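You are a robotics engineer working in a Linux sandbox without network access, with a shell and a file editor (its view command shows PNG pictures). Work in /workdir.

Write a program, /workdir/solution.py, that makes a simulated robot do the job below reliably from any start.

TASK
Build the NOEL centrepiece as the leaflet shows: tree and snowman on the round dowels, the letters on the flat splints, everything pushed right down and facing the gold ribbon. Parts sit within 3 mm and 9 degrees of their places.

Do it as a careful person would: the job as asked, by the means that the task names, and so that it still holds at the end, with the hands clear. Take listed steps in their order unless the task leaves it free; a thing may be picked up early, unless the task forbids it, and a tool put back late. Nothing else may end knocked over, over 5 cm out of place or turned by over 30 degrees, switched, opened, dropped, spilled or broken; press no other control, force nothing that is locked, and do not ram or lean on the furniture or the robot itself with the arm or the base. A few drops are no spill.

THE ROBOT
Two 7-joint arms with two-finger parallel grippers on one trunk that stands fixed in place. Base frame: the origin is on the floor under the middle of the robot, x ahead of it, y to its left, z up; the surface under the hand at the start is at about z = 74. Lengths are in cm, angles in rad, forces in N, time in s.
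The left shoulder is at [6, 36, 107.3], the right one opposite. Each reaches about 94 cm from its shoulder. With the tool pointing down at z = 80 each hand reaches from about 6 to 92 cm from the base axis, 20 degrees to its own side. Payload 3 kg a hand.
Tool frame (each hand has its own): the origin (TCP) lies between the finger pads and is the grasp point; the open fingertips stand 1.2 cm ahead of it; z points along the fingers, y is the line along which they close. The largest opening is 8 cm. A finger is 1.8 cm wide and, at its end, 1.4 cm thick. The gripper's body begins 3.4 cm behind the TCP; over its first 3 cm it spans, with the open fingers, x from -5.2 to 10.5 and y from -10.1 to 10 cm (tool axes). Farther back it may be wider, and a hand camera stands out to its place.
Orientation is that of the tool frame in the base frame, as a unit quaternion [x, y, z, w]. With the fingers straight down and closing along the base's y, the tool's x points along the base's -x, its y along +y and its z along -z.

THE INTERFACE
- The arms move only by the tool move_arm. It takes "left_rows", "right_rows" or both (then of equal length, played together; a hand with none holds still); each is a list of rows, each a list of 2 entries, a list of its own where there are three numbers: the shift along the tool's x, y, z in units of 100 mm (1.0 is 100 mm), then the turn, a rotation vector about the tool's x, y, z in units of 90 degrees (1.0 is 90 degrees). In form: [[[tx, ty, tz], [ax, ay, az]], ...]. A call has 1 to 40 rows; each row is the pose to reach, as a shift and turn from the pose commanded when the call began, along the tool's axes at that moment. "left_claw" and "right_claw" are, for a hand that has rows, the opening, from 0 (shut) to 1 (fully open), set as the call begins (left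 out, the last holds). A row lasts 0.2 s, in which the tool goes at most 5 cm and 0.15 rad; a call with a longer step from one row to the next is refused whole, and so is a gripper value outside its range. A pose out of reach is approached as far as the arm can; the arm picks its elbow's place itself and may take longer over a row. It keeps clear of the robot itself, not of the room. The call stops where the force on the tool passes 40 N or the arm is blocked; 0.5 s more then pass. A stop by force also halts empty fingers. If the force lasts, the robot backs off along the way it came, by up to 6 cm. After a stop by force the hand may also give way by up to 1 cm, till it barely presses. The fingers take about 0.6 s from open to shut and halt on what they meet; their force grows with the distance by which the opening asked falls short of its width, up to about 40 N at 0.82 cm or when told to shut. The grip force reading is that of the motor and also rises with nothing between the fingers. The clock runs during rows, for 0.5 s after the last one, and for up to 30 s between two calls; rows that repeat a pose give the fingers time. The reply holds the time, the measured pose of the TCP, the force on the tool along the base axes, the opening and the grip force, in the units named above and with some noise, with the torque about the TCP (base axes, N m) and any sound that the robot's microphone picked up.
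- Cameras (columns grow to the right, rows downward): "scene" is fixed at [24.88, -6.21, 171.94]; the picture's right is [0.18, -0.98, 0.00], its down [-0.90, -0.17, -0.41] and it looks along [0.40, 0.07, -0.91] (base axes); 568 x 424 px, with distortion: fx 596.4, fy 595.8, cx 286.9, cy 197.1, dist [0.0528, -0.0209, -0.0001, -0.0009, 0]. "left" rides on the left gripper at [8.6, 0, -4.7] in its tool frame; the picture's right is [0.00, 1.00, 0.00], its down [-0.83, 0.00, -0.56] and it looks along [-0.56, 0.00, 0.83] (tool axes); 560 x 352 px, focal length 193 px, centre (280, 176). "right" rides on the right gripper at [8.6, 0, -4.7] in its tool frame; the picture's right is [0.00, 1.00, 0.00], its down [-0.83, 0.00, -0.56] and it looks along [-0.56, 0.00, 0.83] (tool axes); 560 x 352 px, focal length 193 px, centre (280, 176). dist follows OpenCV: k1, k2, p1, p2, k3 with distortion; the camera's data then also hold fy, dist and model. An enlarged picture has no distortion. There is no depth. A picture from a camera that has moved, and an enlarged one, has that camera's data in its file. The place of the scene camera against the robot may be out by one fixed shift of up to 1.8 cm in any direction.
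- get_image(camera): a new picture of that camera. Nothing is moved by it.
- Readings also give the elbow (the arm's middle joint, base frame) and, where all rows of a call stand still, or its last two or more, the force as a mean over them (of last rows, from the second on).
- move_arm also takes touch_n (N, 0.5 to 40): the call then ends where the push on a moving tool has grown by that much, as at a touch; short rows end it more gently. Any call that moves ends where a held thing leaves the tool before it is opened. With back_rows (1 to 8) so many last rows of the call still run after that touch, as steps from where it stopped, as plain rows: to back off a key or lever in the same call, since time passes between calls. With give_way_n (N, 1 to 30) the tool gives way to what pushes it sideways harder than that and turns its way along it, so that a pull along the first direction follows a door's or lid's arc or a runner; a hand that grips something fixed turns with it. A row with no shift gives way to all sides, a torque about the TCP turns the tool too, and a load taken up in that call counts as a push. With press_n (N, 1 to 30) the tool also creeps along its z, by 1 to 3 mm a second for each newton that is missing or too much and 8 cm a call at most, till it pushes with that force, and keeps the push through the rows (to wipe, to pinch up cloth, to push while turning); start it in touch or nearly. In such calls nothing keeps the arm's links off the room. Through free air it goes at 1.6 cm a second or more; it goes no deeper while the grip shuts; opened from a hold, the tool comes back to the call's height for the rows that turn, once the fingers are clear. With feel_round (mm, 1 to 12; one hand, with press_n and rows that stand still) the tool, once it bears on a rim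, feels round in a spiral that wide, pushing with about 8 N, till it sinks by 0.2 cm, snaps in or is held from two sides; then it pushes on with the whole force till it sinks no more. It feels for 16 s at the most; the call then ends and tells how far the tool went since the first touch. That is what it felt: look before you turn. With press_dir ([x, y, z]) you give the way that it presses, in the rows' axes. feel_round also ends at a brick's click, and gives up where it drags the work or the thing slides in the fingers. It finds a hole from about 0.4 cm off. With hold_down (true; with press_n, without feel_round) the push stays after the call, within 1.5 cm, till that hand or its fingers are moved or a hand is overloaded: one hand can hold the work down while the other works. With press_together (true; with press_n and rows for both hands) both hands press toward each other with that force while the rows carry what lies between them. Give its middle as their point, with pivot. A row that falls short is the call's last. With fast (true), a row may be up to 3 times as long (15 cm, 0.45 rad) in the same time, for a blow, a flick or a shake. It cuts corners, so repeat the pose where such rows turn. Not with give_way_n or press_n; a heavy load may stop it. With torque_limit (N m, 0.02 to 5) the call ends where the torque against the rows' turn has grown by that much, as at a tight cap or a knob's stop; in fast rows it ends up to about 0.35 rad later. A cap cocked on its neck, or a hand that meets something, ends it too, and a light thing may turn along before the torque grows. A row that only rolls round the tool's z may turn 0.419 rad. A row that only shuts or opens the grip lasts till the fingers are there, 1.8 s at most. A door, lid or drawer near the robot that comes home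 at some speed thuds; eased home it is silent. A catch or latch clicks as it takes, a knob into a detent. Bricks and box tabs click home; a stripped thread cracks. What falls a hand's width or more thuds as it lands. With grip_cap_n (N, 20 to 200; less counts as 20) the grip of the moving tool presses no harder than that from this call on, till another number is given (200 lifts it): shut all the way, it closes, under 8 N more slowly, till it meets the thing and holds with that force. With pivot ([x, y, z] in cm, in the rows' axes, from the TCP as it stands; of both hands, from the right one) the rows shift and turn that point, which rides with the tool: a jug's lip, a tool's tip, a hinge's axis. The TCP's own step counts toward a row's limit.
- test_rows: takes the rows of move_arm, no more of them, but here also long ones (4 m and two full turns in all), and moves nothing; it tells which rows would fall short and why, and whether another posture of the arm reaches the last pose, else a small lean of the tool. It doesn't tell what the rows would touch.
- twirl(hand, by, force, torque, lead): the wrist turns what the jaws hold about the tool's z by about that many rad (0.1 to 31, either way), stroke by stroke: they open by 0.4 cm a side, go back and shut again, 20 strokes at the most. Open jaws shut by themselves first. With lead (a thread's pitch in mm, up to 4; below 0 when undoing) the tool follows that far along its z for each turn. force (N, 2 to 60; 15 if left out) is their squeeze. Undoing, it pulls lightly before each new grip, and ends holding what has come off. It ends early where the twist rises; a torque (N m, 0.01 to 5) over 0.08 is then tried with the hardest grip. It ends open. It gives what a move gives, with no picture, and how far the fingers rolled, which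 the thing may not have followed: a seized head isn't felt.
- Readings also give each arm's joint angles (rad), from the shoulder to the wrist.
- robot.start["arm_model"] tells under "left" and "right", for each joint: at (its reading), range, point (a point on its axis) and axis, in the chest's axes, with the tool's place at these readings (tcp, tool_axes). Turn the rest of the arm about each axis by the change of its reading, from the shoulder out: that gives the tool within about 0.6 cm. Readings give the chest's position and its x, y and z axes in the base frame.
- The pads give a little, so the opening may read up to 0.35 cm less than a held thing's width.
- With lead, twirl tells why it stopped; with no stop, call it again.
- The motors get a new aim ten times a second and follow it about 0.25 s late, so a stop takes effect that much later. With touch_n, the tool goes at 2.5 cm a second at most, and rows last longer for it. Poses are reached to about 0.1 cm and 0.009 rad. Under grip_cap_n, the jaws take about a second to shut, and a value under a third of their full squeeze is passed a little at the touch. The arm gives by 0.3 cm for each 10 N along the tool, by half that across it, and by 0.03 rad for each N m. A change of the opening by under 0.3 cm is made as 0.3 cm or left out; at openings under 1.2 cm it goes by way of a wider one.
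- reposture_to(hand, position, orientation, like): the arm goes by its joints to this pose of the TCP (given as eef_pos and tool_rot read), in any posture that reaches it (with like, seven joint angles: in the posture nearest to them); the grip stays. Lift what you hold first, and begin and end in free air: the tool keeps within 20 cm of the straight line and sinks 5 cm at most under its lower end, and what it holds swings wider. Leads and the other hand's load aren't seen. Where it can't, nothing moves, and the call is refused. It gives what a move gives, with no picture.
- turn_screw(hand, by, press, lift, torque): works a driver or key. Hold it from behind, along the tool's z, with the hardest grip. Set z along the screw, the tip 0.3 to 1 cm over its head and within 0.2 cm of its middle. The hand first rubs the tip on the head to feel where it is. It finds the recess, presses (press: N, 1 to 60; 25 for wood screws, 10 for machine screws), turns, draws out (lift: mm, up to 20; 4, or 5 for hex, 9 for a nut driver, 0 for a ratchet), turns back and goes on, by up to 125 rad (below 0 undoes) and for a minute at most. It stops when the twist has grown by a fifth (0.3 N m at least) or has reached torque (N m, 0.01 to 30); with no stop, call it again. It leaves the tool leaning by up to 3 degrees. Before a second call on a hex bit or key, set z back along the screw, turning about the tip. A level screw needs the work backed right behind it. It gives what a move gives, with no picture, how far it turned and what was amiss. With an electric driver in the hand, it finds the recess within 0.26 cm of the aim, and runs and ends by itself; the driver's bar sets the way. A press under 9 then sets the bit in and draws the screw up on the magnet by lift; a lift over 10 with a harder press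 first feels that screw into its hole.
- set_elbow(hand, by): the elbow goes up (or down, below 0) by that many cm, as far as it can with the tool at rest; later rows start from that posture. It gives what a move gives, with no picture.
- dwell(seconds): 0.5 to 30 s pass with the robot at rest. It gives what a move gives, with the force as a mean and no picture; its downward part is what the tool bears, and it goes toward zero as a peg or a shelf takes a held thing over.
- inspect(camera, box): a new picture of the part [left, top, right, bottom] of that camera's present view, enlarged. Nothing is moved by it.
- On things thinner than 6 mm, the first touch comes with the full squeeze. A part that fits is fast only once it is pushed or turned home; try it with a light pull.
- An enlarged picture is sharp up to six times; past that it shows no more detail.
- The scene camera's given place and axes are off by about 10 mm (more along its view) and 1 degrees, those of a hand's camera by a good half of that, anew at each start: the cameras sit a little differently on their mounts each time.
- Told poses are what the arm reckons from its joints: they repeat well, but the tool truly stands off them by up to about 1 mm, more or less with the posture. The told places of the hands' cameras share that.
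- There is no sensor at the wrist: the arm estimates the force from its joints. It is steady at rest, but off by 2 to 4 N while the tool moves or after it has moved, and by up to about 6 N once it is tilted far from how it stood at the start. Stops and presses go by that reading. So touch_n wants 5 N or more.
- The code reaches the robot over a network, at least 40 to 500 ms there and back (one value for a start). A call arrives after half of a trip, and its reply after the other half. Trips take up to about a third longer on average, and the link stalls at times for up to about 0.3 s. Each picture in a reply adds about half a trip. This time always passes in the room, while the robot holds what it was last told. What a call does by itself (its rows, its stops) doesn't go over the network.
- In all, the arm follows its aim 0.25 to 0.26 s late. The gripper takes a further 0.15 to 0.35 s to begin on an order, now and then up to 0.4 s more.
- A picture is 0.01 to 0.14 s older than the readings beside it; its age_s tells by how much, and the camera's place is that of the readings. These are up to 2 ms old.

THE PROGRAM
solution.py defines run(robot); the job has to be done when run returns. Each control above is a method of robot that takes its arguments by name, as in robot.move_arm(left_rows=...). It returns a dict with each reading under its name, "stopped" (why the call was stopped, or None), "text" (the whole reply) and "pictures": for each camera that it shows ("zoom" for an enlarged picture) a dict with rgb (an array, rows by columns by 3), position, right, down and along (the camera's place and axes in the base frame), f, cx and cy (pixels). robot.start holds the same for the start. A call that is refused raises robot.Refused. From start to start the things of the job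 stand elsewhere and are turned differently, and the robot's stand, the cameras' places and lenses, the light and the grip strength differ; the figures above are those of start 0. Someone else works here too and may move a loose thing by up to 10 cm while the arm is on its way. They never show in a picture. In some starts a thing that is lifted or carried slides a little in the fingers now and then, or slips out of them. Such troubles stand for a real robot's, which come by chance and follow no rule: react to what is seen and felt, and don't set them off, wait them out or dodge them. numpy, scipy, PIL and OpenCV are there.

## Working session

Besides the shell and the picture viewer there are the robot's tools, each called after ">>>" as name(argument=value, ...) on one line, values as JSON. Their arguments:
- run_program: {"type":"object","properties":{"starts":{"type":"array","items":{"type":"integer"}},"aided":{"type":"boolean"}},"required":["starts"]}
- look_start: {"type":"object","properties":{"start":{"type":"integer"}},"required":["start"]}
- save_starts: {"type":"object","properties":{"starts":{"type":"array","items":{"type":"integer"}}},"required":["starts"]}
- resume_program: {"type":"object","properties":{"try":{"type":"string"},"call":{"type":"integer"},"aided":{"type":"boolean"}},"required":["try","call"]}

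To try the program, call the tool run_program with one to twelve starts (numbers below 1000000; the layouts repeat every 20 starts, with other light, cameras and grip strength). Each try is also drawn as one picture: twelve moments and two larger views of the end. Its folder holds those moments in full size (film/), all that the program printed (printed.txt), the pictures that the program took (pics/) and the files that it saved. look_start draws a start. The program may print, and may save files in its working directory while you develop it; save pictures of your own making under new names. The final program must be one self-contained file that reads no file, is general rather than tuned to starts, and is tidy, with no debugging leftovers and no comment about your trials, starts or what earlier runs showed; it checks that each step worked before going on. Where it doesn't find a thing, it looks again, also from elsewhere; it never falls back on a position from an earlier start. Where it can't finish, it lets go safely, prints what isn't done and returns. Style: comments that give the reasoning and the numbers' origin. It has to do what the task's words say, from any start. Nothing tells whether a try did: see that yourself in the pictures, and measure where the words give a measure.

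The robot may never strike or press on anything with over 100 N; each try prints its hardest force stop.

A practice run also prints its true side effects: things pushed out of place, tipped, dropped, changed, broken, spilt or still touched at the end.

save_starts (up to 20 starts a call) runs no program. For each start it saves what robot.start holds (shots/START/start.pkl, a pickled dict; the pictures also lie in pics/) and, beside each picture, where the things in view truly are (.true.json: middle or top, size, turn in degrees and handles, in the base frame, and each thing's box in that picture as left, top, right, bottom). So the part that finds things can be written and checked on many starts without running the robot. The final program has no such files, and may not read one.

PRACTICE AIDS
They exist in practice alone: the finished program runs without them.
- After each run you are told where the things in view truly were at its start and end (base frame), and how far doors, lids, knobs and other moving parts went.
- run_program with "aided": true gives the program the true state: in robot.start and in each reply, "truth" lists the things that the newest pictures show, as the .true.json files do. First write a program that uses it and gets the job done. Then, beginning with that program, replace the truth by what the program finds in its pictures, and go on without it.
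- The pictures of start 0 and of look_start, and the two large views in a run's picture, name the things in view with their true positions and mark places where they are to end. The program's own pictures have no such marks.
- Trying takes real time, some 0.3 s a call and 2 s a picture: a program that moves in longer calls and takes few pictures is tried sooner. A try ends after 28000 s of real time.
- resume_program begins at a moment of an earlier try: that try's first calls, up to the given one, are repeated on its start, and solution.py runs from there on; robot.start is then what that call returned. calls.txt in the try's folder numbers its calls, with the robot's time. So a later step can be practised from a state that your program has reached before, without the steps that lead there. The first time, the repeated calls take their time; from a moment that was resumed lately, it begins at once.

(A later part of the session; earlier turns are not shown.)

```bash
cd /workdir/dev; ls; wc -l src/*.py; cat src/e_bench.py
```

```text
base0.py
base1.py
build.sh
cal0.py
check.py
drop.txt
e.py
evaldrag.py
evalfind.py
evalfit.py
evalfix.py
evalmem.py
evalplan.py
evalpush.py
evalrefit.py
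evalrelay.py
evalsearch.py
evalsq.py
evalstep.py
evaltwin.py
exp1.py
exp2.py
exp3.py
exp4.py
exp5.py
exp_base.py
hook_ball.py
hook_carry.py
hook_drop.py
hook_exp.py
hook_exp2.py
hook_expa.py
hook_flip.py
hook_foam.py
hook_hatgrip.py
hook_let.py
hook_log.py
hook_meet.py
hook_snow.py
hook_survey.py
hook_t.py
hook_tip.py
lg.sh
lib.py
log.txt
mont.py
resume.txt
shapefit.py
src
src_ctx10a
src_ctx11a
src_ctx12a
src_ctx13a
src_ctx14a
src_ctx15a
src_ctx16a
src_ctx17_before
src_ctx17a
src_ctx18a
src_ctx19a
src_ctx4
src_ctx5
src_ctx6
src_ctx7a
src_ctx8a
src_ctx9a
stat_ball.py
stat_ball2.py
stat_creep.py
stat_dowel.py
stat_drop.py
stat_exam.py
stat_expa.py
stat_force.py
stat_grip.py
stat_hat.py
stat_ins.py
stat_jolt.py
stat_jump.py
stat_let.py
stat_seen.py
stat_sink.py
stat_sink1.py
stat_splint.py
stat_splint2.py
stat_stick.py
sub.py
t.py
t1.py
t2.py
t_strokes.py
    86 src/a_head.py
   147 src/b_shape.py
    71 src/b_yparts.py
   193 src/c_view.py
   141 src/c_wsearch.py
   124 src/c_xplinth.py
   215 src/d_arm.py
    64 src/d_hand.py
   405 src/e_bench.py
   249 src/f_plan.py
   722 src/g_job.py
  2417 total
# ---------------------------------------------------------------- what is on the table

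UPRIGHT = [np.eye(3)]
LEANING = UPRIGHT + turns_about_z(turn(EX * 0.42), 8)  # a flat part may lie across the board's edge
ALL_ROUND = np.arange(24) * np.pi / 12
ACROSS, ALONG = (np.pi / 2, -np.pi / 2), (0, np.pi)  # closing on a part's front and back, or on its sides
PITCHES = np.radians((0, 12, -12, 24, -24, 36, -36, 48, -48, 58, -58))
HOLE_DEPTH = 2.1
# A ball rests, and is held, as if it had facets: between its flat ends five rings of eight.
FACET_TILTS = np.radians((39, 64, 90, 116, 141))
FACETS = lathe([(np.sin(tilt), -np.cos(tilt)) for tilt in FACET_TILTS], 8)
MOST_TURN = 0.15  # the task's 9 degrees, less what a fit may be out

Grip = namedtuple("Grip", "tool width shut cost")  # the tool's pose in the part's frame


def grips(point, bearings, width, squash=None, cost=0.0, facing=0.0, pitches=PITCHES, short=0.0):
    """Ways to close across a width with the pads' middle at a point of a part, or so far short of it.
    Foam is squashed by so much; without a squash the jaws shut with their least force. Facing
    is the cost of a camera that can't see the part's front."""
    found = []
    for bearing, pitch in itertools.product(bearings, pitches):
        axes = turn(EZ * bearing) @ turn(EY * pitch) @ DOWN
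        found.append(Grip(pose(point - (PAD_MIDDLE + short) * axes[:, 2], axes), width, width - squash if squash else 0,
                          cost + facing * (1 - np.cos(bearing)) / 2))
    return found


def any_way(point, bearings, width, squash=None, cost=0.0, short=0.0):
    """Grips from all round their closing line, for a part that has fallen. Where it lies aslant,
    one finger would reach the ground first, so there are also some with just the fingertips."""
    return [grip for less in (0, 0.4)
            for grip in grips(point, bearings, width, squash, cost + 2 * less, pitches=ALL_ROUND, short=short + less)]


def along_line(point, line, *details):
    """The same for a closing line that need not be level in the part's frame."""
    return [grip._replace(tool=pose(point, turn(swing(EY, line))) @ grip.tool)
            for grip in any_way(np.zeros(3), (0,), *details)]


class Thing:
    """Something to be found in the pictures. Its pose is None as long as that is unknown."""

    def __init__(self, name, shape, stances):
        self.name, self.shape, self.stances = name, shape, stances
        self.pose = self.last_place = None
        self.mirages = []  # places where it seemed to be, until a closer look

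    def place(self):
        """Where its middle is, or was last."""
        return self.last_place if self.pose is None else apply(self.pose, self.shape.middle)

    def lose(self):
        self.last_place, self.pose = self.place(), None


class Part(Thing):
    """A piece of the kit. Its seat is in the plinth's frame, on a peg or in a hole. It fits in
    that many turns (symmetry), and may be let go that far over its seat to slide down (slide).
    Its grips serve to seat it, its spare grips only to take it up and pass it on."""

    def __init__(self, name, shape, stances, symmetry, holds, spares, seat, peg=None, slide=0.0, foam=True):
        super().__init__(name, shape, stances)
        self.symmetry, self.grips, self.spares, self.seat = symmetry, holds, spares, np.asarray(seat, float)
        self.peg, self.slide, self.foam = peg, slide, foam
        self.height, self.ball = shape.corners[:, 2].max(), shape.paint == "white"
        # How far it travels from its first touch of the peg or the hole to its seat.
        self.depth = peg.seat[2] + peg.height - self.seat[2] if peg else HOLE_DEPTH
        self.done = self.moved = False
        self.most_turn = 0.07 if self.ball else 0.11  # later work may turn it, and bar the way to a ball
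        self.origin = None  # where it last stood on the board
        self.steps = self.aims = self.adjustments = 0
        self.drags = []  # from where it has been dragged, and which way

    def turns(self, placed):
        """The poses that look the same as this one."""
        return [pose(placed[:3, 3], placed[:3, :3] @ axes) for axes in turns_about_z(np.eye(3), self.symmetry)]

    def end_for_end(self, placed):
        """A stick looks the same that way round, too."""
        return placed @ pose(EZ * self.height, turn(EY * np.pi))

    def forgo(self, grip):
        """Drops a grip that has failed; there are many like it."""
        self.grips, self.spares = ([other for other in group if other is not grip]
                                   for group in (self.grips, self.spares))

    def doubt(self, grip):
        """Makes all grips dearer that are turned like one that came to grief, so that a fault doesn't repeat itself."""
        self.grips, self.spares = ([other._replace(cost=other.cost + 0.4 * (gap(other.tool, grip.tool)[1] < 0.1))
                                    for other in group] for group in (self.grips, self.spares))

    def vain_ways(self):
        """The ways it has been dragged without leaving its place."""
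        return [way for place, way in self.drags if np.linalg.norm(place - self.place()) < 0.5]

    def fallen(self):
        return tilt_of(self.pose) > (0.3 if self.ball else 0.6)


def tier(name, shape, level, dowel):
    # The pads have to reach the rim, which is only 0.7 high. A deep squash squeezes big round
    # parts out sideways, so these get about 3 N. The palm meets the dowel before the lower tiers
    # are down: once they are 1.5 cm on, they slide the rest.
    width = 2 * shape.corners[:, 0].max()
    squash = min(0.18 * width, 0.8) if width > 3 else None
    holds = grips(EZ * 1.2, ALL_ROUND, width, squash) + grips(EZ * 1.45, ALL_ROUND, width, squash, 0.5)
    spares = any_way(EZ * 0.1, ALL_ROUND, width, squash or 0.5)
    return Part(name, shape, LEANING, 24, holds, spares, HOLES[0] + EZ * level, dowel, slide=7.3 - level)


def ball(name, shape, level, dowel, slide):
    """A ball is held across its middle. Fallen, any two opposite facets will do."""
    middle, width = shape.pieces[0].middle, 2 * shape.corners[:, 1].max()
    # The squeeze turns it to the nearest eighth of a turn from its front. With another part on it,
    # only the fingertips get at it, from far aside: that will do to turn it.
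    holds = [grip for k, bearing in enumerate(ALL_ROUND)
             for cost, pitches, short in ((0, PITCHES, 0), (5, PITCHES[-2:], 0.8))
             for grip in grips(middle, [bearing], width, 1.0, cost + 2 * (k % 3 > 0), 0.8, pitches, short)]
    spares = [grip for line in FACETS for grip in along_line(middle, line, width, 1.0, 0.5 * abs(line[2]))]
    if shape is HEAD:  # the nose has to be between the pads, or beside them
        holds, spares = ([grip for grip in group if abs(grip.tool[0, 1]) < 0.72 or abs(grip.tool[0, 0]) > 0.55]
                         for group in (holds, spares))
    return Part(name, shape, UPRIGHT, 1, holds, spares, HOLES[1] + EZ * level, dowel, slide=slide)


def letter(name, shape, symmetry, splint, tops, sides, hidden=0.0):
    """A letter is seated by its faces at one of its tops. Its slot is only a fifth wider than the splint,
    so the squash has to be slight. Under whole pads the foam then yields at 2 N and creeps out; with its
    top edge on the pads it keeps its shape, and is held with 5 N. By its sides (middle, height, width)
    it holds only with a squash that shortens its slot too much, unless they are close together.
    Hidden is the cost of a camera on its left, where a neighbour may be in the way."""
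    holds = [grip for u, z, (bearing, cost) in itertools.product(tops, (5.6, 5.9), zip(ACROSS, (0, hidden)))
             for grip in grips((0, -u, z), [bearing], 2.0, 0.15, cost + 0.2 * abs(u) + z - 5.6)]
    inside = shape.core[np.unique(shape.core[:, 1:].round(), axis=0, return_index=True)[1]]
    spares = [grip for _, y, z in inside if z < 3 for grip in any_way((0, y, z), ACROSS, 2.0, 0.6)]
    spares += [grip for u in tops for line in (EZ, -EZ) for grip in along_line((0, -u, 3.1), line, 6.2, 0.85, 0.6, 0.3)]
    for u, z, width in sides:
        holds += grips((0, -u, z), ALONG, width, 0.15, 0.6, 0.5) if width < 3 else []
        spares += any_way((0, -u, z), ALONG, width, 0.85 if width > 3 else 0.45, 0.3, short=0.3)
    stances = turns_about_z(np.eye(3), 30 // symmetry, 2 * np.pi / symmetry)
    return Part(name, shape, stances, symmetry, holds, spares, splint.seat + EZ * HOLE_DEPTH, splint)


def stick(name, shape, symmetry, holds, heights, hole, slide):
    """Where it lies, the fingertips stop over it and feel the rest of their way down."""
    spares = [grip for z in heights for bearings, width in zip((ACROSS, ALONG), np.ptp(shape.corners, axis=0))
              for grip in grips(EZ * z, bearings, width, pitches=ACROSS, short=1.05)]
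    return Part(name, shape, [], symmetry, holds, spares, hole - EZ * HOLE_DEPTH, slide=slide, foam=False)


def kit():
    """The parts in the leaflet's order. Among the splints and the letters that is free: the palm
    has no room beside the snowman, so the splint and the letter there are held by their sides,
    which needs an empty rack for the one and no neighbour for the other."""
    dowels = [stick(f"the {name}'s dowel", DOWEL, 24, grips(EZ * 8.8, ALL_ROUND, 0.6), (3.5, 5, 2), hole, 0.5)
              for name, hole in zip(("tree", "snowman"), HOLES)]
    splint_holds = grips(EZ * 3.0, ACROSS, 0.3) + grips(EZ * 3.0, ALONG, 0.8, cost=0.8)
    n, o, e, l = (stick(f"the {name}'s splint", SPLINT, 2, splint_holds, (0.4,), hole, 0.6)
                  for name, hole in zip("NOEL", HOLES[2:]))
    tiers = [tier(f"the {size} tier", shape, 2 * k, dowels[0])
             for k, (size, shape) in enumerate(zip(("largest", "large", "small", "smallest"), TIERS))]
    star = Part("the star", STAR, turns_about_z(np.eye(3), 12, np.pi), 2,
                [grip for y, z in ((0, 3.2), (0, 3.7), (0.7, 3.4), (-0.7, 3.4))
                 for grip in grips((0, y, z), ACROSS, 1.0, cost=abs(y) + z - 3.2)],
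                any_way(EZ * 0.7, np.add.outer(ALONG, (0, 0.1, -0.1)).ravel(), 2.24, short=0.35)
                + any_way(EZ * 0.2, ACROSS, 2.0, cost=0.3),
                HOLES[0] + EZ * 8, dowels[0], foam=False)
    body, head = ball("the body", BODY, 0, dowels[1], 4.0), ball("the head", HEAD, 4.5, dowels[1], 0.5)
    # The full squeeze would shrink the hat's hole to under 1 mm round the dowel's point; 3 N hold it well.
    # Pitched, a finger's corner would press on the brim from the lower hold.
    hat = Part("the hat", HAT, LEANING, 24,
               grips(EZ * 1.4, ALL_ROUND, 2.22, 0.35, pitches=[0]) + grips(EZ * 1.7, ALL_ROUND, 2.22, 0.35, 0.2),
               any_way(EZ * -0.25, ALL_ROUND, 3.4, 0.7) + any_way(EZ * 1.6, ALL_ROUND, 2.22, cost=0.2),
               HOLES[1] + EZ * 8, dowels[1])
    return [*dowels, *tiers, star, body, head, hat, o, n, e, l,
            letter("the N", LETTER_N, 1, n, (0, 3.6), ((1.8, 5.0, 5.1), (1.8, 1.5, 5.1))),
            letter("the L", LETTER_L, 1, l, (-1.4,), ((-1.4, 5.2, 1.6), (0, 0.75, 4.4), (-1.4, 2.6, 1.6))),
            letter("the O", LETTER_O, 2, o, (0, -0.8, 0.8), ((0, 4.0, 5.1), (0, 2.2, 5.1))),
            letter("the E", LETTER_E, 1, e, (0, -1.35, 1.35), ((0, 5.3, 4.5), (0, 0.75, 4.5)), 0.6)]


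def overlap(a, b):
    """Whether two (shape, pose) pairs claim the same room. A thin shape also fits just inside
    the edge of a thick one of its paint, as a splint does in its rack."""
    (one, here), (other, there) = a, b
    middle = apply(inverse(there) @ here, one.middle)
    if np.linalg.norm(middle - other.middle) > one.radius + other.radius:
        return False
    return (other.holds(apply(inverse(there) @ here, one.core)) or one.holds(apply(inverse(here) @ there, other.core))
            or len(one.pieces) == 1 and any(piece.paint == one.paint and piece.distance(middle) < 0.05
                                            for piece in other.pieces))


class Bench:
    """Where everything stands, as last seen."""
    CELL = 0.3
    SURE = 0.45  # a shape is there if this share of its edges shows; chance gives up to about a third

    def __init__(self, plinth):
        self.frame = pose(plinth[:3, 3], turn(EZ * yaw_of(plinth)))
        self.parts = kit()
        self.leaflet = Thing("the leaflet", LEAFLET, [turn(EZ * yaw) for yaw in np.radians(np.arange(-21, 22, 1.5))])
        stances = turns_about_z(np.eye(3), 18, np.pi)
        # Each rack with what it holds and where.
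        self.racks = [(Thing("the dowels' rack", DOWEL_RACK, stances), DOWEL, (1.92, -1.92)),
                      (Thing("the splints' rack", SPLINT_RACK, stances), SPLINT, (-3.9, -1.3, 1.3, 3.9))]
        self.things = [self.leaflet, *(rack for rack, _, _ in self.racks), *self.parts]

    def solids(self, *but):
        """The shape and pose of all that is known."""
        return [(BOARD, self.frame), (PLINTH, self.frame)] + [
            (thing.shape, thing.pose) for thing in self.things if thing.pose is not None and thing not in but]

    def relief(self, *but):
        return Relief(self.solids(*but), self.frame[2, 3] + TABLE_TOP)

    def off_board(self, points):
        """How far points lie outside the board, seen from above; below 0 if they are over it."""
        return np.max(np.abs(apply(inverse(self.frame), points)[..., :2] - (3, 0)) - (15, 38), -1)

    def cells(self, low, high, cell):
        """Points on the table, the board and the plinth, in a rectangle of the plinth's frame."""
        grid = np.mgrid[low[0]:high[0]:cell, low[1]:high[1]:cell, :1].reshape(3, -1).T
        off_board, off_plinth = self.off_board(apply(self.frame, grid)), np.max(np.abs(grid[:, :2]) - (6.2, 12.8), 1)
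        levels = ((TABLE_TOP, off_board > -1), (BOARD_TOP, (off_board < 1) & (off_plinth > 0)), (0, off_plinth < 1))
        return apply(self.frame, np.vstack([grid[where] + EZ * z for z, where in levels]))

    def seat(self, part):
        return self.frame @ pose(part.seat)

    def loose(self, thing):
        """Whether a thing is known to stand free on the table."""
        return thing.stances and thing.pose is not None and not (thing in self.parts and self.threaded(thing))

    def loose_near(self, part, distance):
        return [other for other in self.parts
                if other is not part and self.loose(other) and np.linalg.norm(other.place() - part.place()) < distance]

    def turned(self, part):
        """How far a part is from facing the ribbon."""
        return min(abs(wrap(yaw_of(p) - yaw_of(self.frame))) for p in part.turns(part.pose)) if part.symmetry < 3 else 0

    def threaded(self, part):
        """Whether a part is on its peg or in its hole. A letter that is back to front has to come off again."""
        x, y, z = apply(inverse(self.frame), part.pose[:3, 3]) - part.seat
        return (np.hypot(x, y) < 0.7 and -0.5 < z < part.depth - 0.2 and tilt_of(part.pose) < 0.35
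                and (part.shape.paint != "red" or self.turned(part) < 1))

    def fit(self, thing, guess, views, **options):
        return fit(thing.shape, guess, views, self.solids(thing, self.leaflet)[1:], **options)

    def rests(self, shape, placed, relief):
        """Whether a shape lies on what is under it, with its weight between the points that bear."""
        points = apply(placed, shape.skin)
        gaps = points[:, 2] - relief.heights(points, 0.125)
        bearing = points[gaps < max(gaps.min(), -0.2) + 0.25] - points.mean(0)
        return gaps.min() < 0.5 and (bearing @ lathe([(1, 0)], 12).T).max(0).min() > -0.15

    def guesses(self, thing, cells, views):
        """Rough poses, in batches from the likely to the unlikely. A part that has gone from where it was
        may have fallen on any side, or against something, and seldom lands far off."""
        shape, standing = thing.shape, search(thing.shape, thing.stances, cells, views)
        if thing not in self.parts or thing.last_place is None or thing.ball:
            yield standing
            return
        near = np.linalg.norm((cells - thing.last_place)[:, :2], axis=1) < 18
        lying = stances_on(resting_sides(shape), shape, thing.symmetry)
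        yield standing + search(shape, lying, cells[near], views)
        yield search(shape, stances_on(spiral(80), shape, thing.symmetry), cells[near], views)
        yield search(shape, lying, cells[~near], views)

    def candidates(self, thing, cells, views):
        """Scored poses for a thing that clash with nothing known."""
        shape, relief, found = thing.shape, self.relief(), []
        for batch in self.guesses(thing, cells, views):
            for guess in batch:
                chosen = best_views(views, apply(guess, shape.middle))
                placed, score, seen = self.fit(thing, guess, chosen, spread=(0.5, 0.5, 0.5, 0.2, 0.2, 0.2))
                score -= 0.15 * (not self.rests(shape, placed, relief))
                if (score > self.SURE and seen > 3 * shape.radius
                        and not any(overlap((shape, placed), solid) for solid in self.solids())
                        and not any(np.linalg.norm(apply(placed, shape.middle) - place) < 1
                                    for place in thing.mirages)):
                    found.append((score, thing, placed))
            if any(entry[0] > 1.6 * self.SURE for entry in found):
                break
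        return sorted(found, key=lambda entry: -entry[0])[:6]

    def find_leaflet(self, views):
        cells = self.cells((24, -20), (44, 20), 0.5)
        fits = [fit(LEAFLET, guess, views, reaches=(1, 0.6, 0.3, 0.2), spread=(1, 1, 0.1, 0.005, 0.005, 0.05))
                for guess in search(LEAFLET, self.leaflet.stances, cells, views, tile=40)]
        placed, score, _ = max(fits, key=lambda entry: entry[1], default=(None, 0, 0))
        if score > self.SURE:
            self.leaflet.pose = placed

    def find_in_racks(self, views):
        for rack, shape, places in self.racks:
            sticks = [part for part in self.parts if part.shape is shape]
            # The sticks stand on the board, whose height is known better than a rack's.
            level = self.frame[2, 3] + BOARD_TOP
            for guess in (at_height(rack.pose, level) @ pose((0, y, 0)) for y in places if rack.pose is not None):
                missing = next((part for part in sticks if part.pose is None), None)
                if missing and not any(part.pose is not None and overlap((shape, guess), (shape, part.pose))
                                       for part in sticks):
                    placed, score, _ = self.fit(missing, guess, best_views(views, apply(guess, shape.middle)),
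                                                spread=(0.1, 0.1, 0.02, 0.04, 0.04, 0.05), pivot=np.zeros(3))
                    if score > self.SURE:
                        missing.pose = placed

    def find_on_seats(self, views):
        """A part that was lost sight of may be on its seat after all."""
        for part in self.parts:
            if part.pose is None and part.last_place is not None and (not part.peg or part.peg.done):
                chosen = best_views(views, apply(self.seat(part), part.shape.middle))
                fits = [self.fit(part, shifted(self.seat(part), EZ * z), chosen,
                                 spread=(0.2, 0.2, 0.3, 0.05, 0.05, 0.15))
                        for z in np.arange(0, part.depth, 0.5)]
                placed, score, seen = max(fits, key=lambda entry: entry[1])
                if score > 1.3 * self.SURE and seen > 3 * part.shape.radius:
                    part.pose = self.refined(part, placed, chosen)[0]

    def find(self, views):
        """Looks for all that is missing. A small letter or tier also fits on a bigger one, so things of
        one paint are shared out among their candidates together."""
        if self.leaflet.pose is None:
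            self.find_leaflet(views)
        # Whatever moved one thing may have moved others. Past 35 cm a view is out by more than they may have.
        for thing in filter(self.loose, self.things[1:]):
            near = [view for view in best_views(views, thing.place()) if view.scale(thing.place()) > view.f / 35]
            self.refit(thing, near * (len(near) > 1), False)
        self.find_on_seats(views)
        self.find_in_racks(views)
        missing = [thing for thing in self.things[1:]
                   if thing.pose is None and (thing.stances or thing.last_place is not None)]
        ground = self.cells((-18, -50), (32, 50), self.CELL)
        tops = np.c_[ground[:, :2], self.relief(self.leaflet).heights(ground)]  # what falls may land on another thing
        ground = np.vstack([ground, tops[tops[:, 2] > ground[:, 2] + 1]])
        for paint in dict.fromkeys(thing.shape.paint for thing in missing):
            cells = painted_cells(paint, ground, views, self.CELL, self.solids())
            options = [self.candidates(thing, cells, views) for thing in missing if thing.shape.paint == paint]
            shares = ([entry for entry in share if entry]
                      for share in itertools.product(*([*o, None] for o in options)))
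            for share in sorted(shares, key=lambda share: -sum(entry[0] for entry in share)):
                if not any(overlap((a.shape, here), (b.shape, there))
                           for (_, a, here), (_, b, there) in itertools.combinations(share, 2)):
                    for _, thing, placed in share:
                        thing.pose = placed
                    break
        for thing in (thing for thing in missing if thing.pose is not None):
            thing.pose = self.settled(thing, self.refined(thing, thing.pose, best_views(views, thing.place()))[0])
        self.find_in_racks(views)

    def refined(self, thing, placed, views):
        """A pose that is nearly right, fitted closely, and its score."""
        def closely(guess):
            return self.fit(thing, guess, views, reaches=(0.25, 0.15, 0.1),
                            spread=(0.2, 0.2, 0.2, 0.1, 0.1, 0.1), slack=0.03)[:2]

        shape = thing.shape
        if shape.paint == "red":  # half a turn out, a letter still fits with two thirds of its edges
            twins = [closely(placed @ pose(shape.middle, turn(half)) @ pose(-shape.middle))
                     for half in np.pi * np.eye(3)]
            placed = max((placed, closely(placed)[1] + 0.03), *twins, key=lambda entry: entry[1])[0]
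        if shape.paint in ("white", "red"):  # a ball over its hole is on its dowel
            placed = best_turn(shape, placed, views, self.solids(thing),
                               np.hypot(*(placed - self.seat(thing))[:2, 3]) < 0.7)
        return closely(placed)

    @staticmethod
    def settled(thing, placed):
        """A thing that seems to lean by under 7 degrees stands upright. A round one that doesn't is taken to
        have its y axis level, as its grips are laid out from there; a ball, the nearest line through two facets."""
        if not thing.stances and placed[2, 2] < 0:
            placed = thing.end_for_end(placed)
        axes, up, ball = placed[:3, :3], placed[:3, 2], thing.shape.paint == "white"
        if tilt_of(placed) < 0.12:
            axes = turn(EZ * yaw_of(placed))
        elif getattr(thing, "symmetry", 1) > 2 or ball and abs(up[2]) < 0.9:
            level = unit(np.cross(EZ, up + 1e-6 * EX))
            choices = np.c_[np.cross(level, up), level, up] @ turns_about_z(np.eye(3), 8 if ball else 1)
            axes = choices[np.argmax(choices[:, :, 0] @ axes[:, 0])]
        pivot = thing.shape.pieces[0].middle if ball else thing.shape.middle
        return squared(pose(apply(placed, pivot), axes) @ pose(-pivot))

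    def refit(self, thing, views, close=True):
        """Fits a thing where it last stood. Returns whether it is there; one that is hidden is taken to be."""
        # One picture can't tell how far off a splint is, so that stays near the place that several gave it.
        shifts = (0.1, 0.1, 0.1) if thing.shape is SPLINT else (0.3, 0.3, 0.07)
        placed, score, seen = self.fit(thing, thing.pose, views, spread=(*shifts, 0.03, 0.03, 0.1), slack=0.02)
        if seen > 2 * thing.shape.radius:
            if score < 0.75 * self.SURE:
                thing.lose()
            elif close or gap(placed, thing.pose)[0] > 0.3:
                thing.pose = placed
        return thing.pose is not None

    def faults(self, part):
        """What is wrong with a part's pose. A fit may be out by 2 mm, and nothing on its peg is as far off as 3."""
        off = apply(inverse(self.frame), part.place()) - part.seat - part.shape.middle
        checks = {"not pushed down": abs(off[2]) > 0.3, "off its place": np.hypot(*off[:2]) > 0.45,
                  "turned": self.turned(part) > part.most_turn, "leaning": tilt_of(part.pose) > 0.14}
        return [text for text, wrong in checks.items() if wrong]
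```

```bash
cd /workdir/dev; cat src/d_arm.py
```

```text
# ---------------------------------------------------------------- the arms

DOWN = np.diag([-1.0, 1.0, -1.0])  # fingers straight down, closing along the base's y
# A hand camera in its tool frame, from the robot's data. Columns: right, down, along.
MOUNT = pose((8.58, 0, -4.63), np.array([[0, 1, 0], [-0.8268, 0, -0.5625], [-0.5625, 0, 0.8268]]).T)
CAMERA_F, CAMERA_SIZE = 193.4, (560, 352)
FULL_OPENING, MOST_ROWS = 8.0, 40
STEEPEST = 1.1  # leaning further at the table, the hand would bring the forearm down among the things
UNTWISTED = [0, -0.8, 0, 2.65, 0, 1.3, 0]  # joint angles with the hand pointing down near the shoulder

Load = namedtuple("Load", "part grip pose")  # what a hand holds, how, and its pose in the tool frame


class Mishap(Exception):
    """A step did not go as planned."""


def tool_pose(place, yaw=0.0, lean=(0, 0, 0)):
    """The tool pointing down, turned by yaw about the vertical, then leaned by a rotation vector."""
    return pose(place, turn(lean) @ turn(EZ * yaw) @ DOWN)


def yaw_and_lean(tool):
    lean = swing(-EZ, tool[:3, 2])
    flat = turn(-lean) @ tool[:3, :3] @ DOWN
    return np.arctan2(flat[1, 0], flat[0, 0]), lean


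class Arm:
    """One arm with its camera. Rows are relative to the commanded pose, which no reading
    gives, so that pose is tracked here as the aim."""

    def __init__(self, robot, name, both):
        self.robot, self.name, self.both = robot, name, both
        self.side = 1 if name == "left" else -1
        self.shoulder = np.array([6.0, 36.0 * self.side, 107.3])
        self.mount, self.gains = MOUNT, np.ones(3)  # the camera's true mount and white, once calibrated
        self.trim = np.eye(4)  # from the TCP's reading to the TCP that goes with the camera's told place
        self.load = None
        self.read(robot.start)
        self.aim = self.measured

    def read(self, reply):
        axes = Rotation.from_quat(reply[self.name + "_tool_rot"]).as_matrix()
        self.measured = pose(reply[self.name + "_eef_pos"], axes) @ self.trim
        self.joints = np.array(reply[self.name + "_joint angles"])
        self.force = np.array(reply[self.name + "_contact_force"])
        self.width, self.squeeze = reply[self.name + "_gripper_width"], reply[self.name + "_grasp_force"]

    def wrist_yaw(self, tool):
        """The tool's yaw, unwrapped to what the last joint can reach, and the margin to that
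        joint's stops. The joint reads about the yaw less the bearing from the shoulder, and
        runs from -3.65 to 2.08 rad (mirrored in the two arms)."""
        away = tool[:3, 3] - self.shoulder
        middle = np.arctan2(away[1], away[0]) - self.side * 0.785
        off = wrap(yaw_and_lean(tool)[0] - middle)
        return middle + off, 2.86 - abs(off)

    def stretch(self, tool):
        """How far the wrist is from the shoulder. By the arm's model it lies 21 cm behind the TCP
        and 8.8 cm off the tool's axis, on the arm's side."""
        away = apply(tool, EZ * -21) - self.shoulder
        return np.hypot(away @ tool[:3, 2], np.linalg.norm(np.cross(away, tool[:3, 2])) - 8.8)

    def strain(self, tool, steepest=STEEPEST, leeway=0.5):
        """A cost for leaning the tool and for nearing a joint's stop. The elbow is straight at a stretch
        of 72 cm and shut at 21; there the arm swings into a posture that reaches less."""
        margin, lean, stretch = self.wrist_yaw(tool)[1], np.arccos(np.clip(-tool[2, 2], -1, 1)), self.stretch(tool)
        if margin < 0.1 or lean > steepest or not 23 < stretch < 70:
            return np.inf
        return (2 * max(leeway - margin, 0) - 0.02 * margin + 0.1 * max(stretch - 60, 28 - stretch, 0) + 0.01 * stretch
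                + 1.5 * lean ** 2)

    def between(self, start, goals, step=4.0, turn_step=0.13):
        """Poses on straight lines from start through the goals, turning the way round that the wrist allows."""
        poses = []
        for a, b in zip([start, *goals], goals):
            ends = np.array([(*p[:3, 3], self.wrist_yaw(p)[0], *yaw_and_lean(p)[1]) for p in (a, b)])
            change = ends[1] - ends[0]
            angle = abs(change[3]) + np.linalg.norm(change[4:])
            count = int(np.ceil(max(np.linalg.norm(change[:3]) / step, angle / turn_step, 1e-6)))
            poses += [tool_pose(v[:3], v[3], v[4:]) for v in np.linspace(*ends, count + 1)[1:]]
        return poses

    def rows(self, poses):
        rows, turned = [], np.zeros(3)
        for step in (self.trim @ inverse(self.aim) @ p @ inverse(self.trim) for p in poses):
            # Past half a turn, the rotation vector has to run on rather than flip.
            short = rotvec_of(step)
            turned = min((short, short - 2 * np.pi * unit(short)), key=lambda v: np.linalg.norm(v - turned))
            rows.append([list(step[:3, 3] / 10), list(turned / (np.pi / 2))])
        return {self.name + "_rows": rows}

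    def reaches(self, *goals, least_stretch=22.5):
        """Whether the arm can follow straight lines through the goals."""
        if min(map(self.stretch, self.between(self.aim, goals, 3, 0.3))) < min(least_stretch, self.stretch(self.aim)):
            return False
        try:
            return "fall short" not in self.robot.test_rows(**self.rows(self.between(self.aim, goals, 20, 0.7)))["text"]
        except self.robot.Refused:
            return False

    def twist(self):
        """Where the upper arm passes the vertical, the joints at its two ends wind up against each other,
        by up to about 0.8 rad; a long lean does that to the forearm. Wound up, they meet their stops early."""
        return np.abs(self.joints[[2, 4]]).max()

    def untwist(self, goal):
        """Goes to a pose in free air by the joints, with the elbow up."""
        told = goal @ inverse(self.trim)
        try:
            reply = self.robot.reposture_to(hand=self.name, position=list(told[:3, 3]), like=UNTWISTED,
                                            orientation=list(Rotation.from_matrix(told[:3, :3]).as_quat()))
        except self.robot.Refused:
            return
        for arm in self.both:
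            arm.read(reply)
            arm.aim = arm.measured

    def play(self, poses, **options):
        """One call through the poses. Returns why it stopped, or None."""
        try:
            reply = self.robot.move_arm(**self.rows(poses), **options)
        except self.robot.Refused as refusal:
            raise Mishap(f"a move was refused ({refusal})")
        for arm in self.both:
            arm.read(reply)
            # After a stop, and at rest in free air, the commanded pose is the measured one.
            if reply["stopped"] or gap(poses[0], poses[-1])[0] > 2 and "touch_n" not in options:
                arm.aim = arm.measured
            elif arm is self:
                arm.aim = poses[-1]
        distance, angle = gap(poses[-1], self.measured)
        return reply["stopped"] or ("the arm fell short" if distance > 1 or angle > 0.05 else None)

    def attempt(self, *goals, step=4.0, opening=None, **options):
        """Moves along straight lines through the goals. Returns why it stopped, or None."""
        if opening is not None:
            options[self.name + "_claw"] = float(opening / FULL_OPENING)
        poses = [*self.between(self.aim, goals, step), goals[-1]]  # the repeat lets it settle
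        alarms = 0
        while poses:
            why = self.play(poses[:MOST_ROWS], **options)
            if not why:
                poses = poses[MOST_ROWS:]
            elif "left the tool" in why and alarms < 10 and (not self.load or self.holds()):
                # Foam that settles in the jaws is reported as lost, too: go on from here.
                nearest = np.argmin([np.dot(gap(self.aim, p), (1, 10)) for p in poses[:MOST_ROWS]])
                poses, alarms = self.between(self.aim, [*poses[nearest + 1:], poses[-1]], step), alarms + 1
            else:
                return why
        return None

    def move(self, *goals, **options):
        why = self.attempt(*goals, **options)
        if why:
            raise Mishap(why)

    def wait(self):
        self.read(self.robot.dwell(seconds=0.5))

    def claw(self, opening, cap=200, rest=2):
        """Sets the fingers, which start up to 0.75 s late and take up to 1 s. Returns whether they
        came to rest for that many half seconds: on foam they overshoot and may hunt."""
        self.play([self.aim] * 4, **{self.name + "_claw": float(opening / FULL_OPENING)}, grip_cap_n=cap)
        widths = [self.width]
        for _ in range(3 * rest):
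            self.wait()
            widths.append(self.width)
            if len(widths) > rest and np.ptp(widths[-rest - 1:]) < 0.08:
                return True
        return False

    def close(self, opening, width):
        """Closes on a width to an opening, or shut. Returns whether the fingers came to rest."""
        # Closing, they may stop 1.5 mm past their aim; opening, they don't. So a slight squash is reached from below.
        if 0 < width - opening < 0.2:
            self.claw(opening - 0.35)
        # Only the wooden sticks are under 1 cm. With the full squeeze, a jam is felt before they slip.
        return self.claw(opening, rest=5) if opening else self.claw(0, cap=200 if width < 1 else 20)

    def holds(self):
        """Whether the fingers press on something. Empty, they read under 0.3 N unless they are shut."""
        for _ in range(3):
            if self.squeeze > 0.6 and self.width > 0.08:
                return True
            self.wait()
        return False

    def view(self, reply, camera):
        """The view in a reply. Hand and eye have to agree, so the readings are trimmed to it."""
        view = View(reply["pictures"][camera], self)
        change = inverse(self.measured) @ view.tool
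        self.trim, self.aim, self.measured = squared(self.trim @ change), squared(self.aim @ change), view.tool
        return view

    def picture(self, points=None):
        """A picture, enlarged to the given points if there are any."""
        if points is None:
            return self.view(self.robot.get_image(camera=self.name), self.name)
        seen = apply(inverse(self.measured @ self.mount), points)
        size = np.array(CAMERA_SIZE, float)
        pixels = np.clip(CAMERA_F * seen[:, :2] / np.maximum(seen[:, 2:], 1) + size / 2, 0, size)
        low, high = pixels.min(0), pixels.max(0)
        half = size / 2 * np.clip(((high - low) / size).max(), 1 / 6, 1)  # sharp up to six times
        middle = np.clip((low + high) / 2, half, size - half)
        window = [int(round(v)) for v in (*(middle - half), *(middle + half))]
        return self.view(self.robot.inspect(camera=self.name, box=window), "zoom")

    def panorama(self):
        """The camera's whole view at twice the size, from its four quarters."""
        width, height = CAMERA_SIZE[0] // 2, CAMERA_SIZE[1] // 2
        quarters = [self.robot.inspect(camera=self.name, box=[x, y, x + width, y + height])["pictures"]["zoom"]
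                    for y in (0, height) for x in (0, width)]
        return View({**quarters[0], "rgb": stitch([quarter["rgb"] for quarter in quarters])}, self)
```

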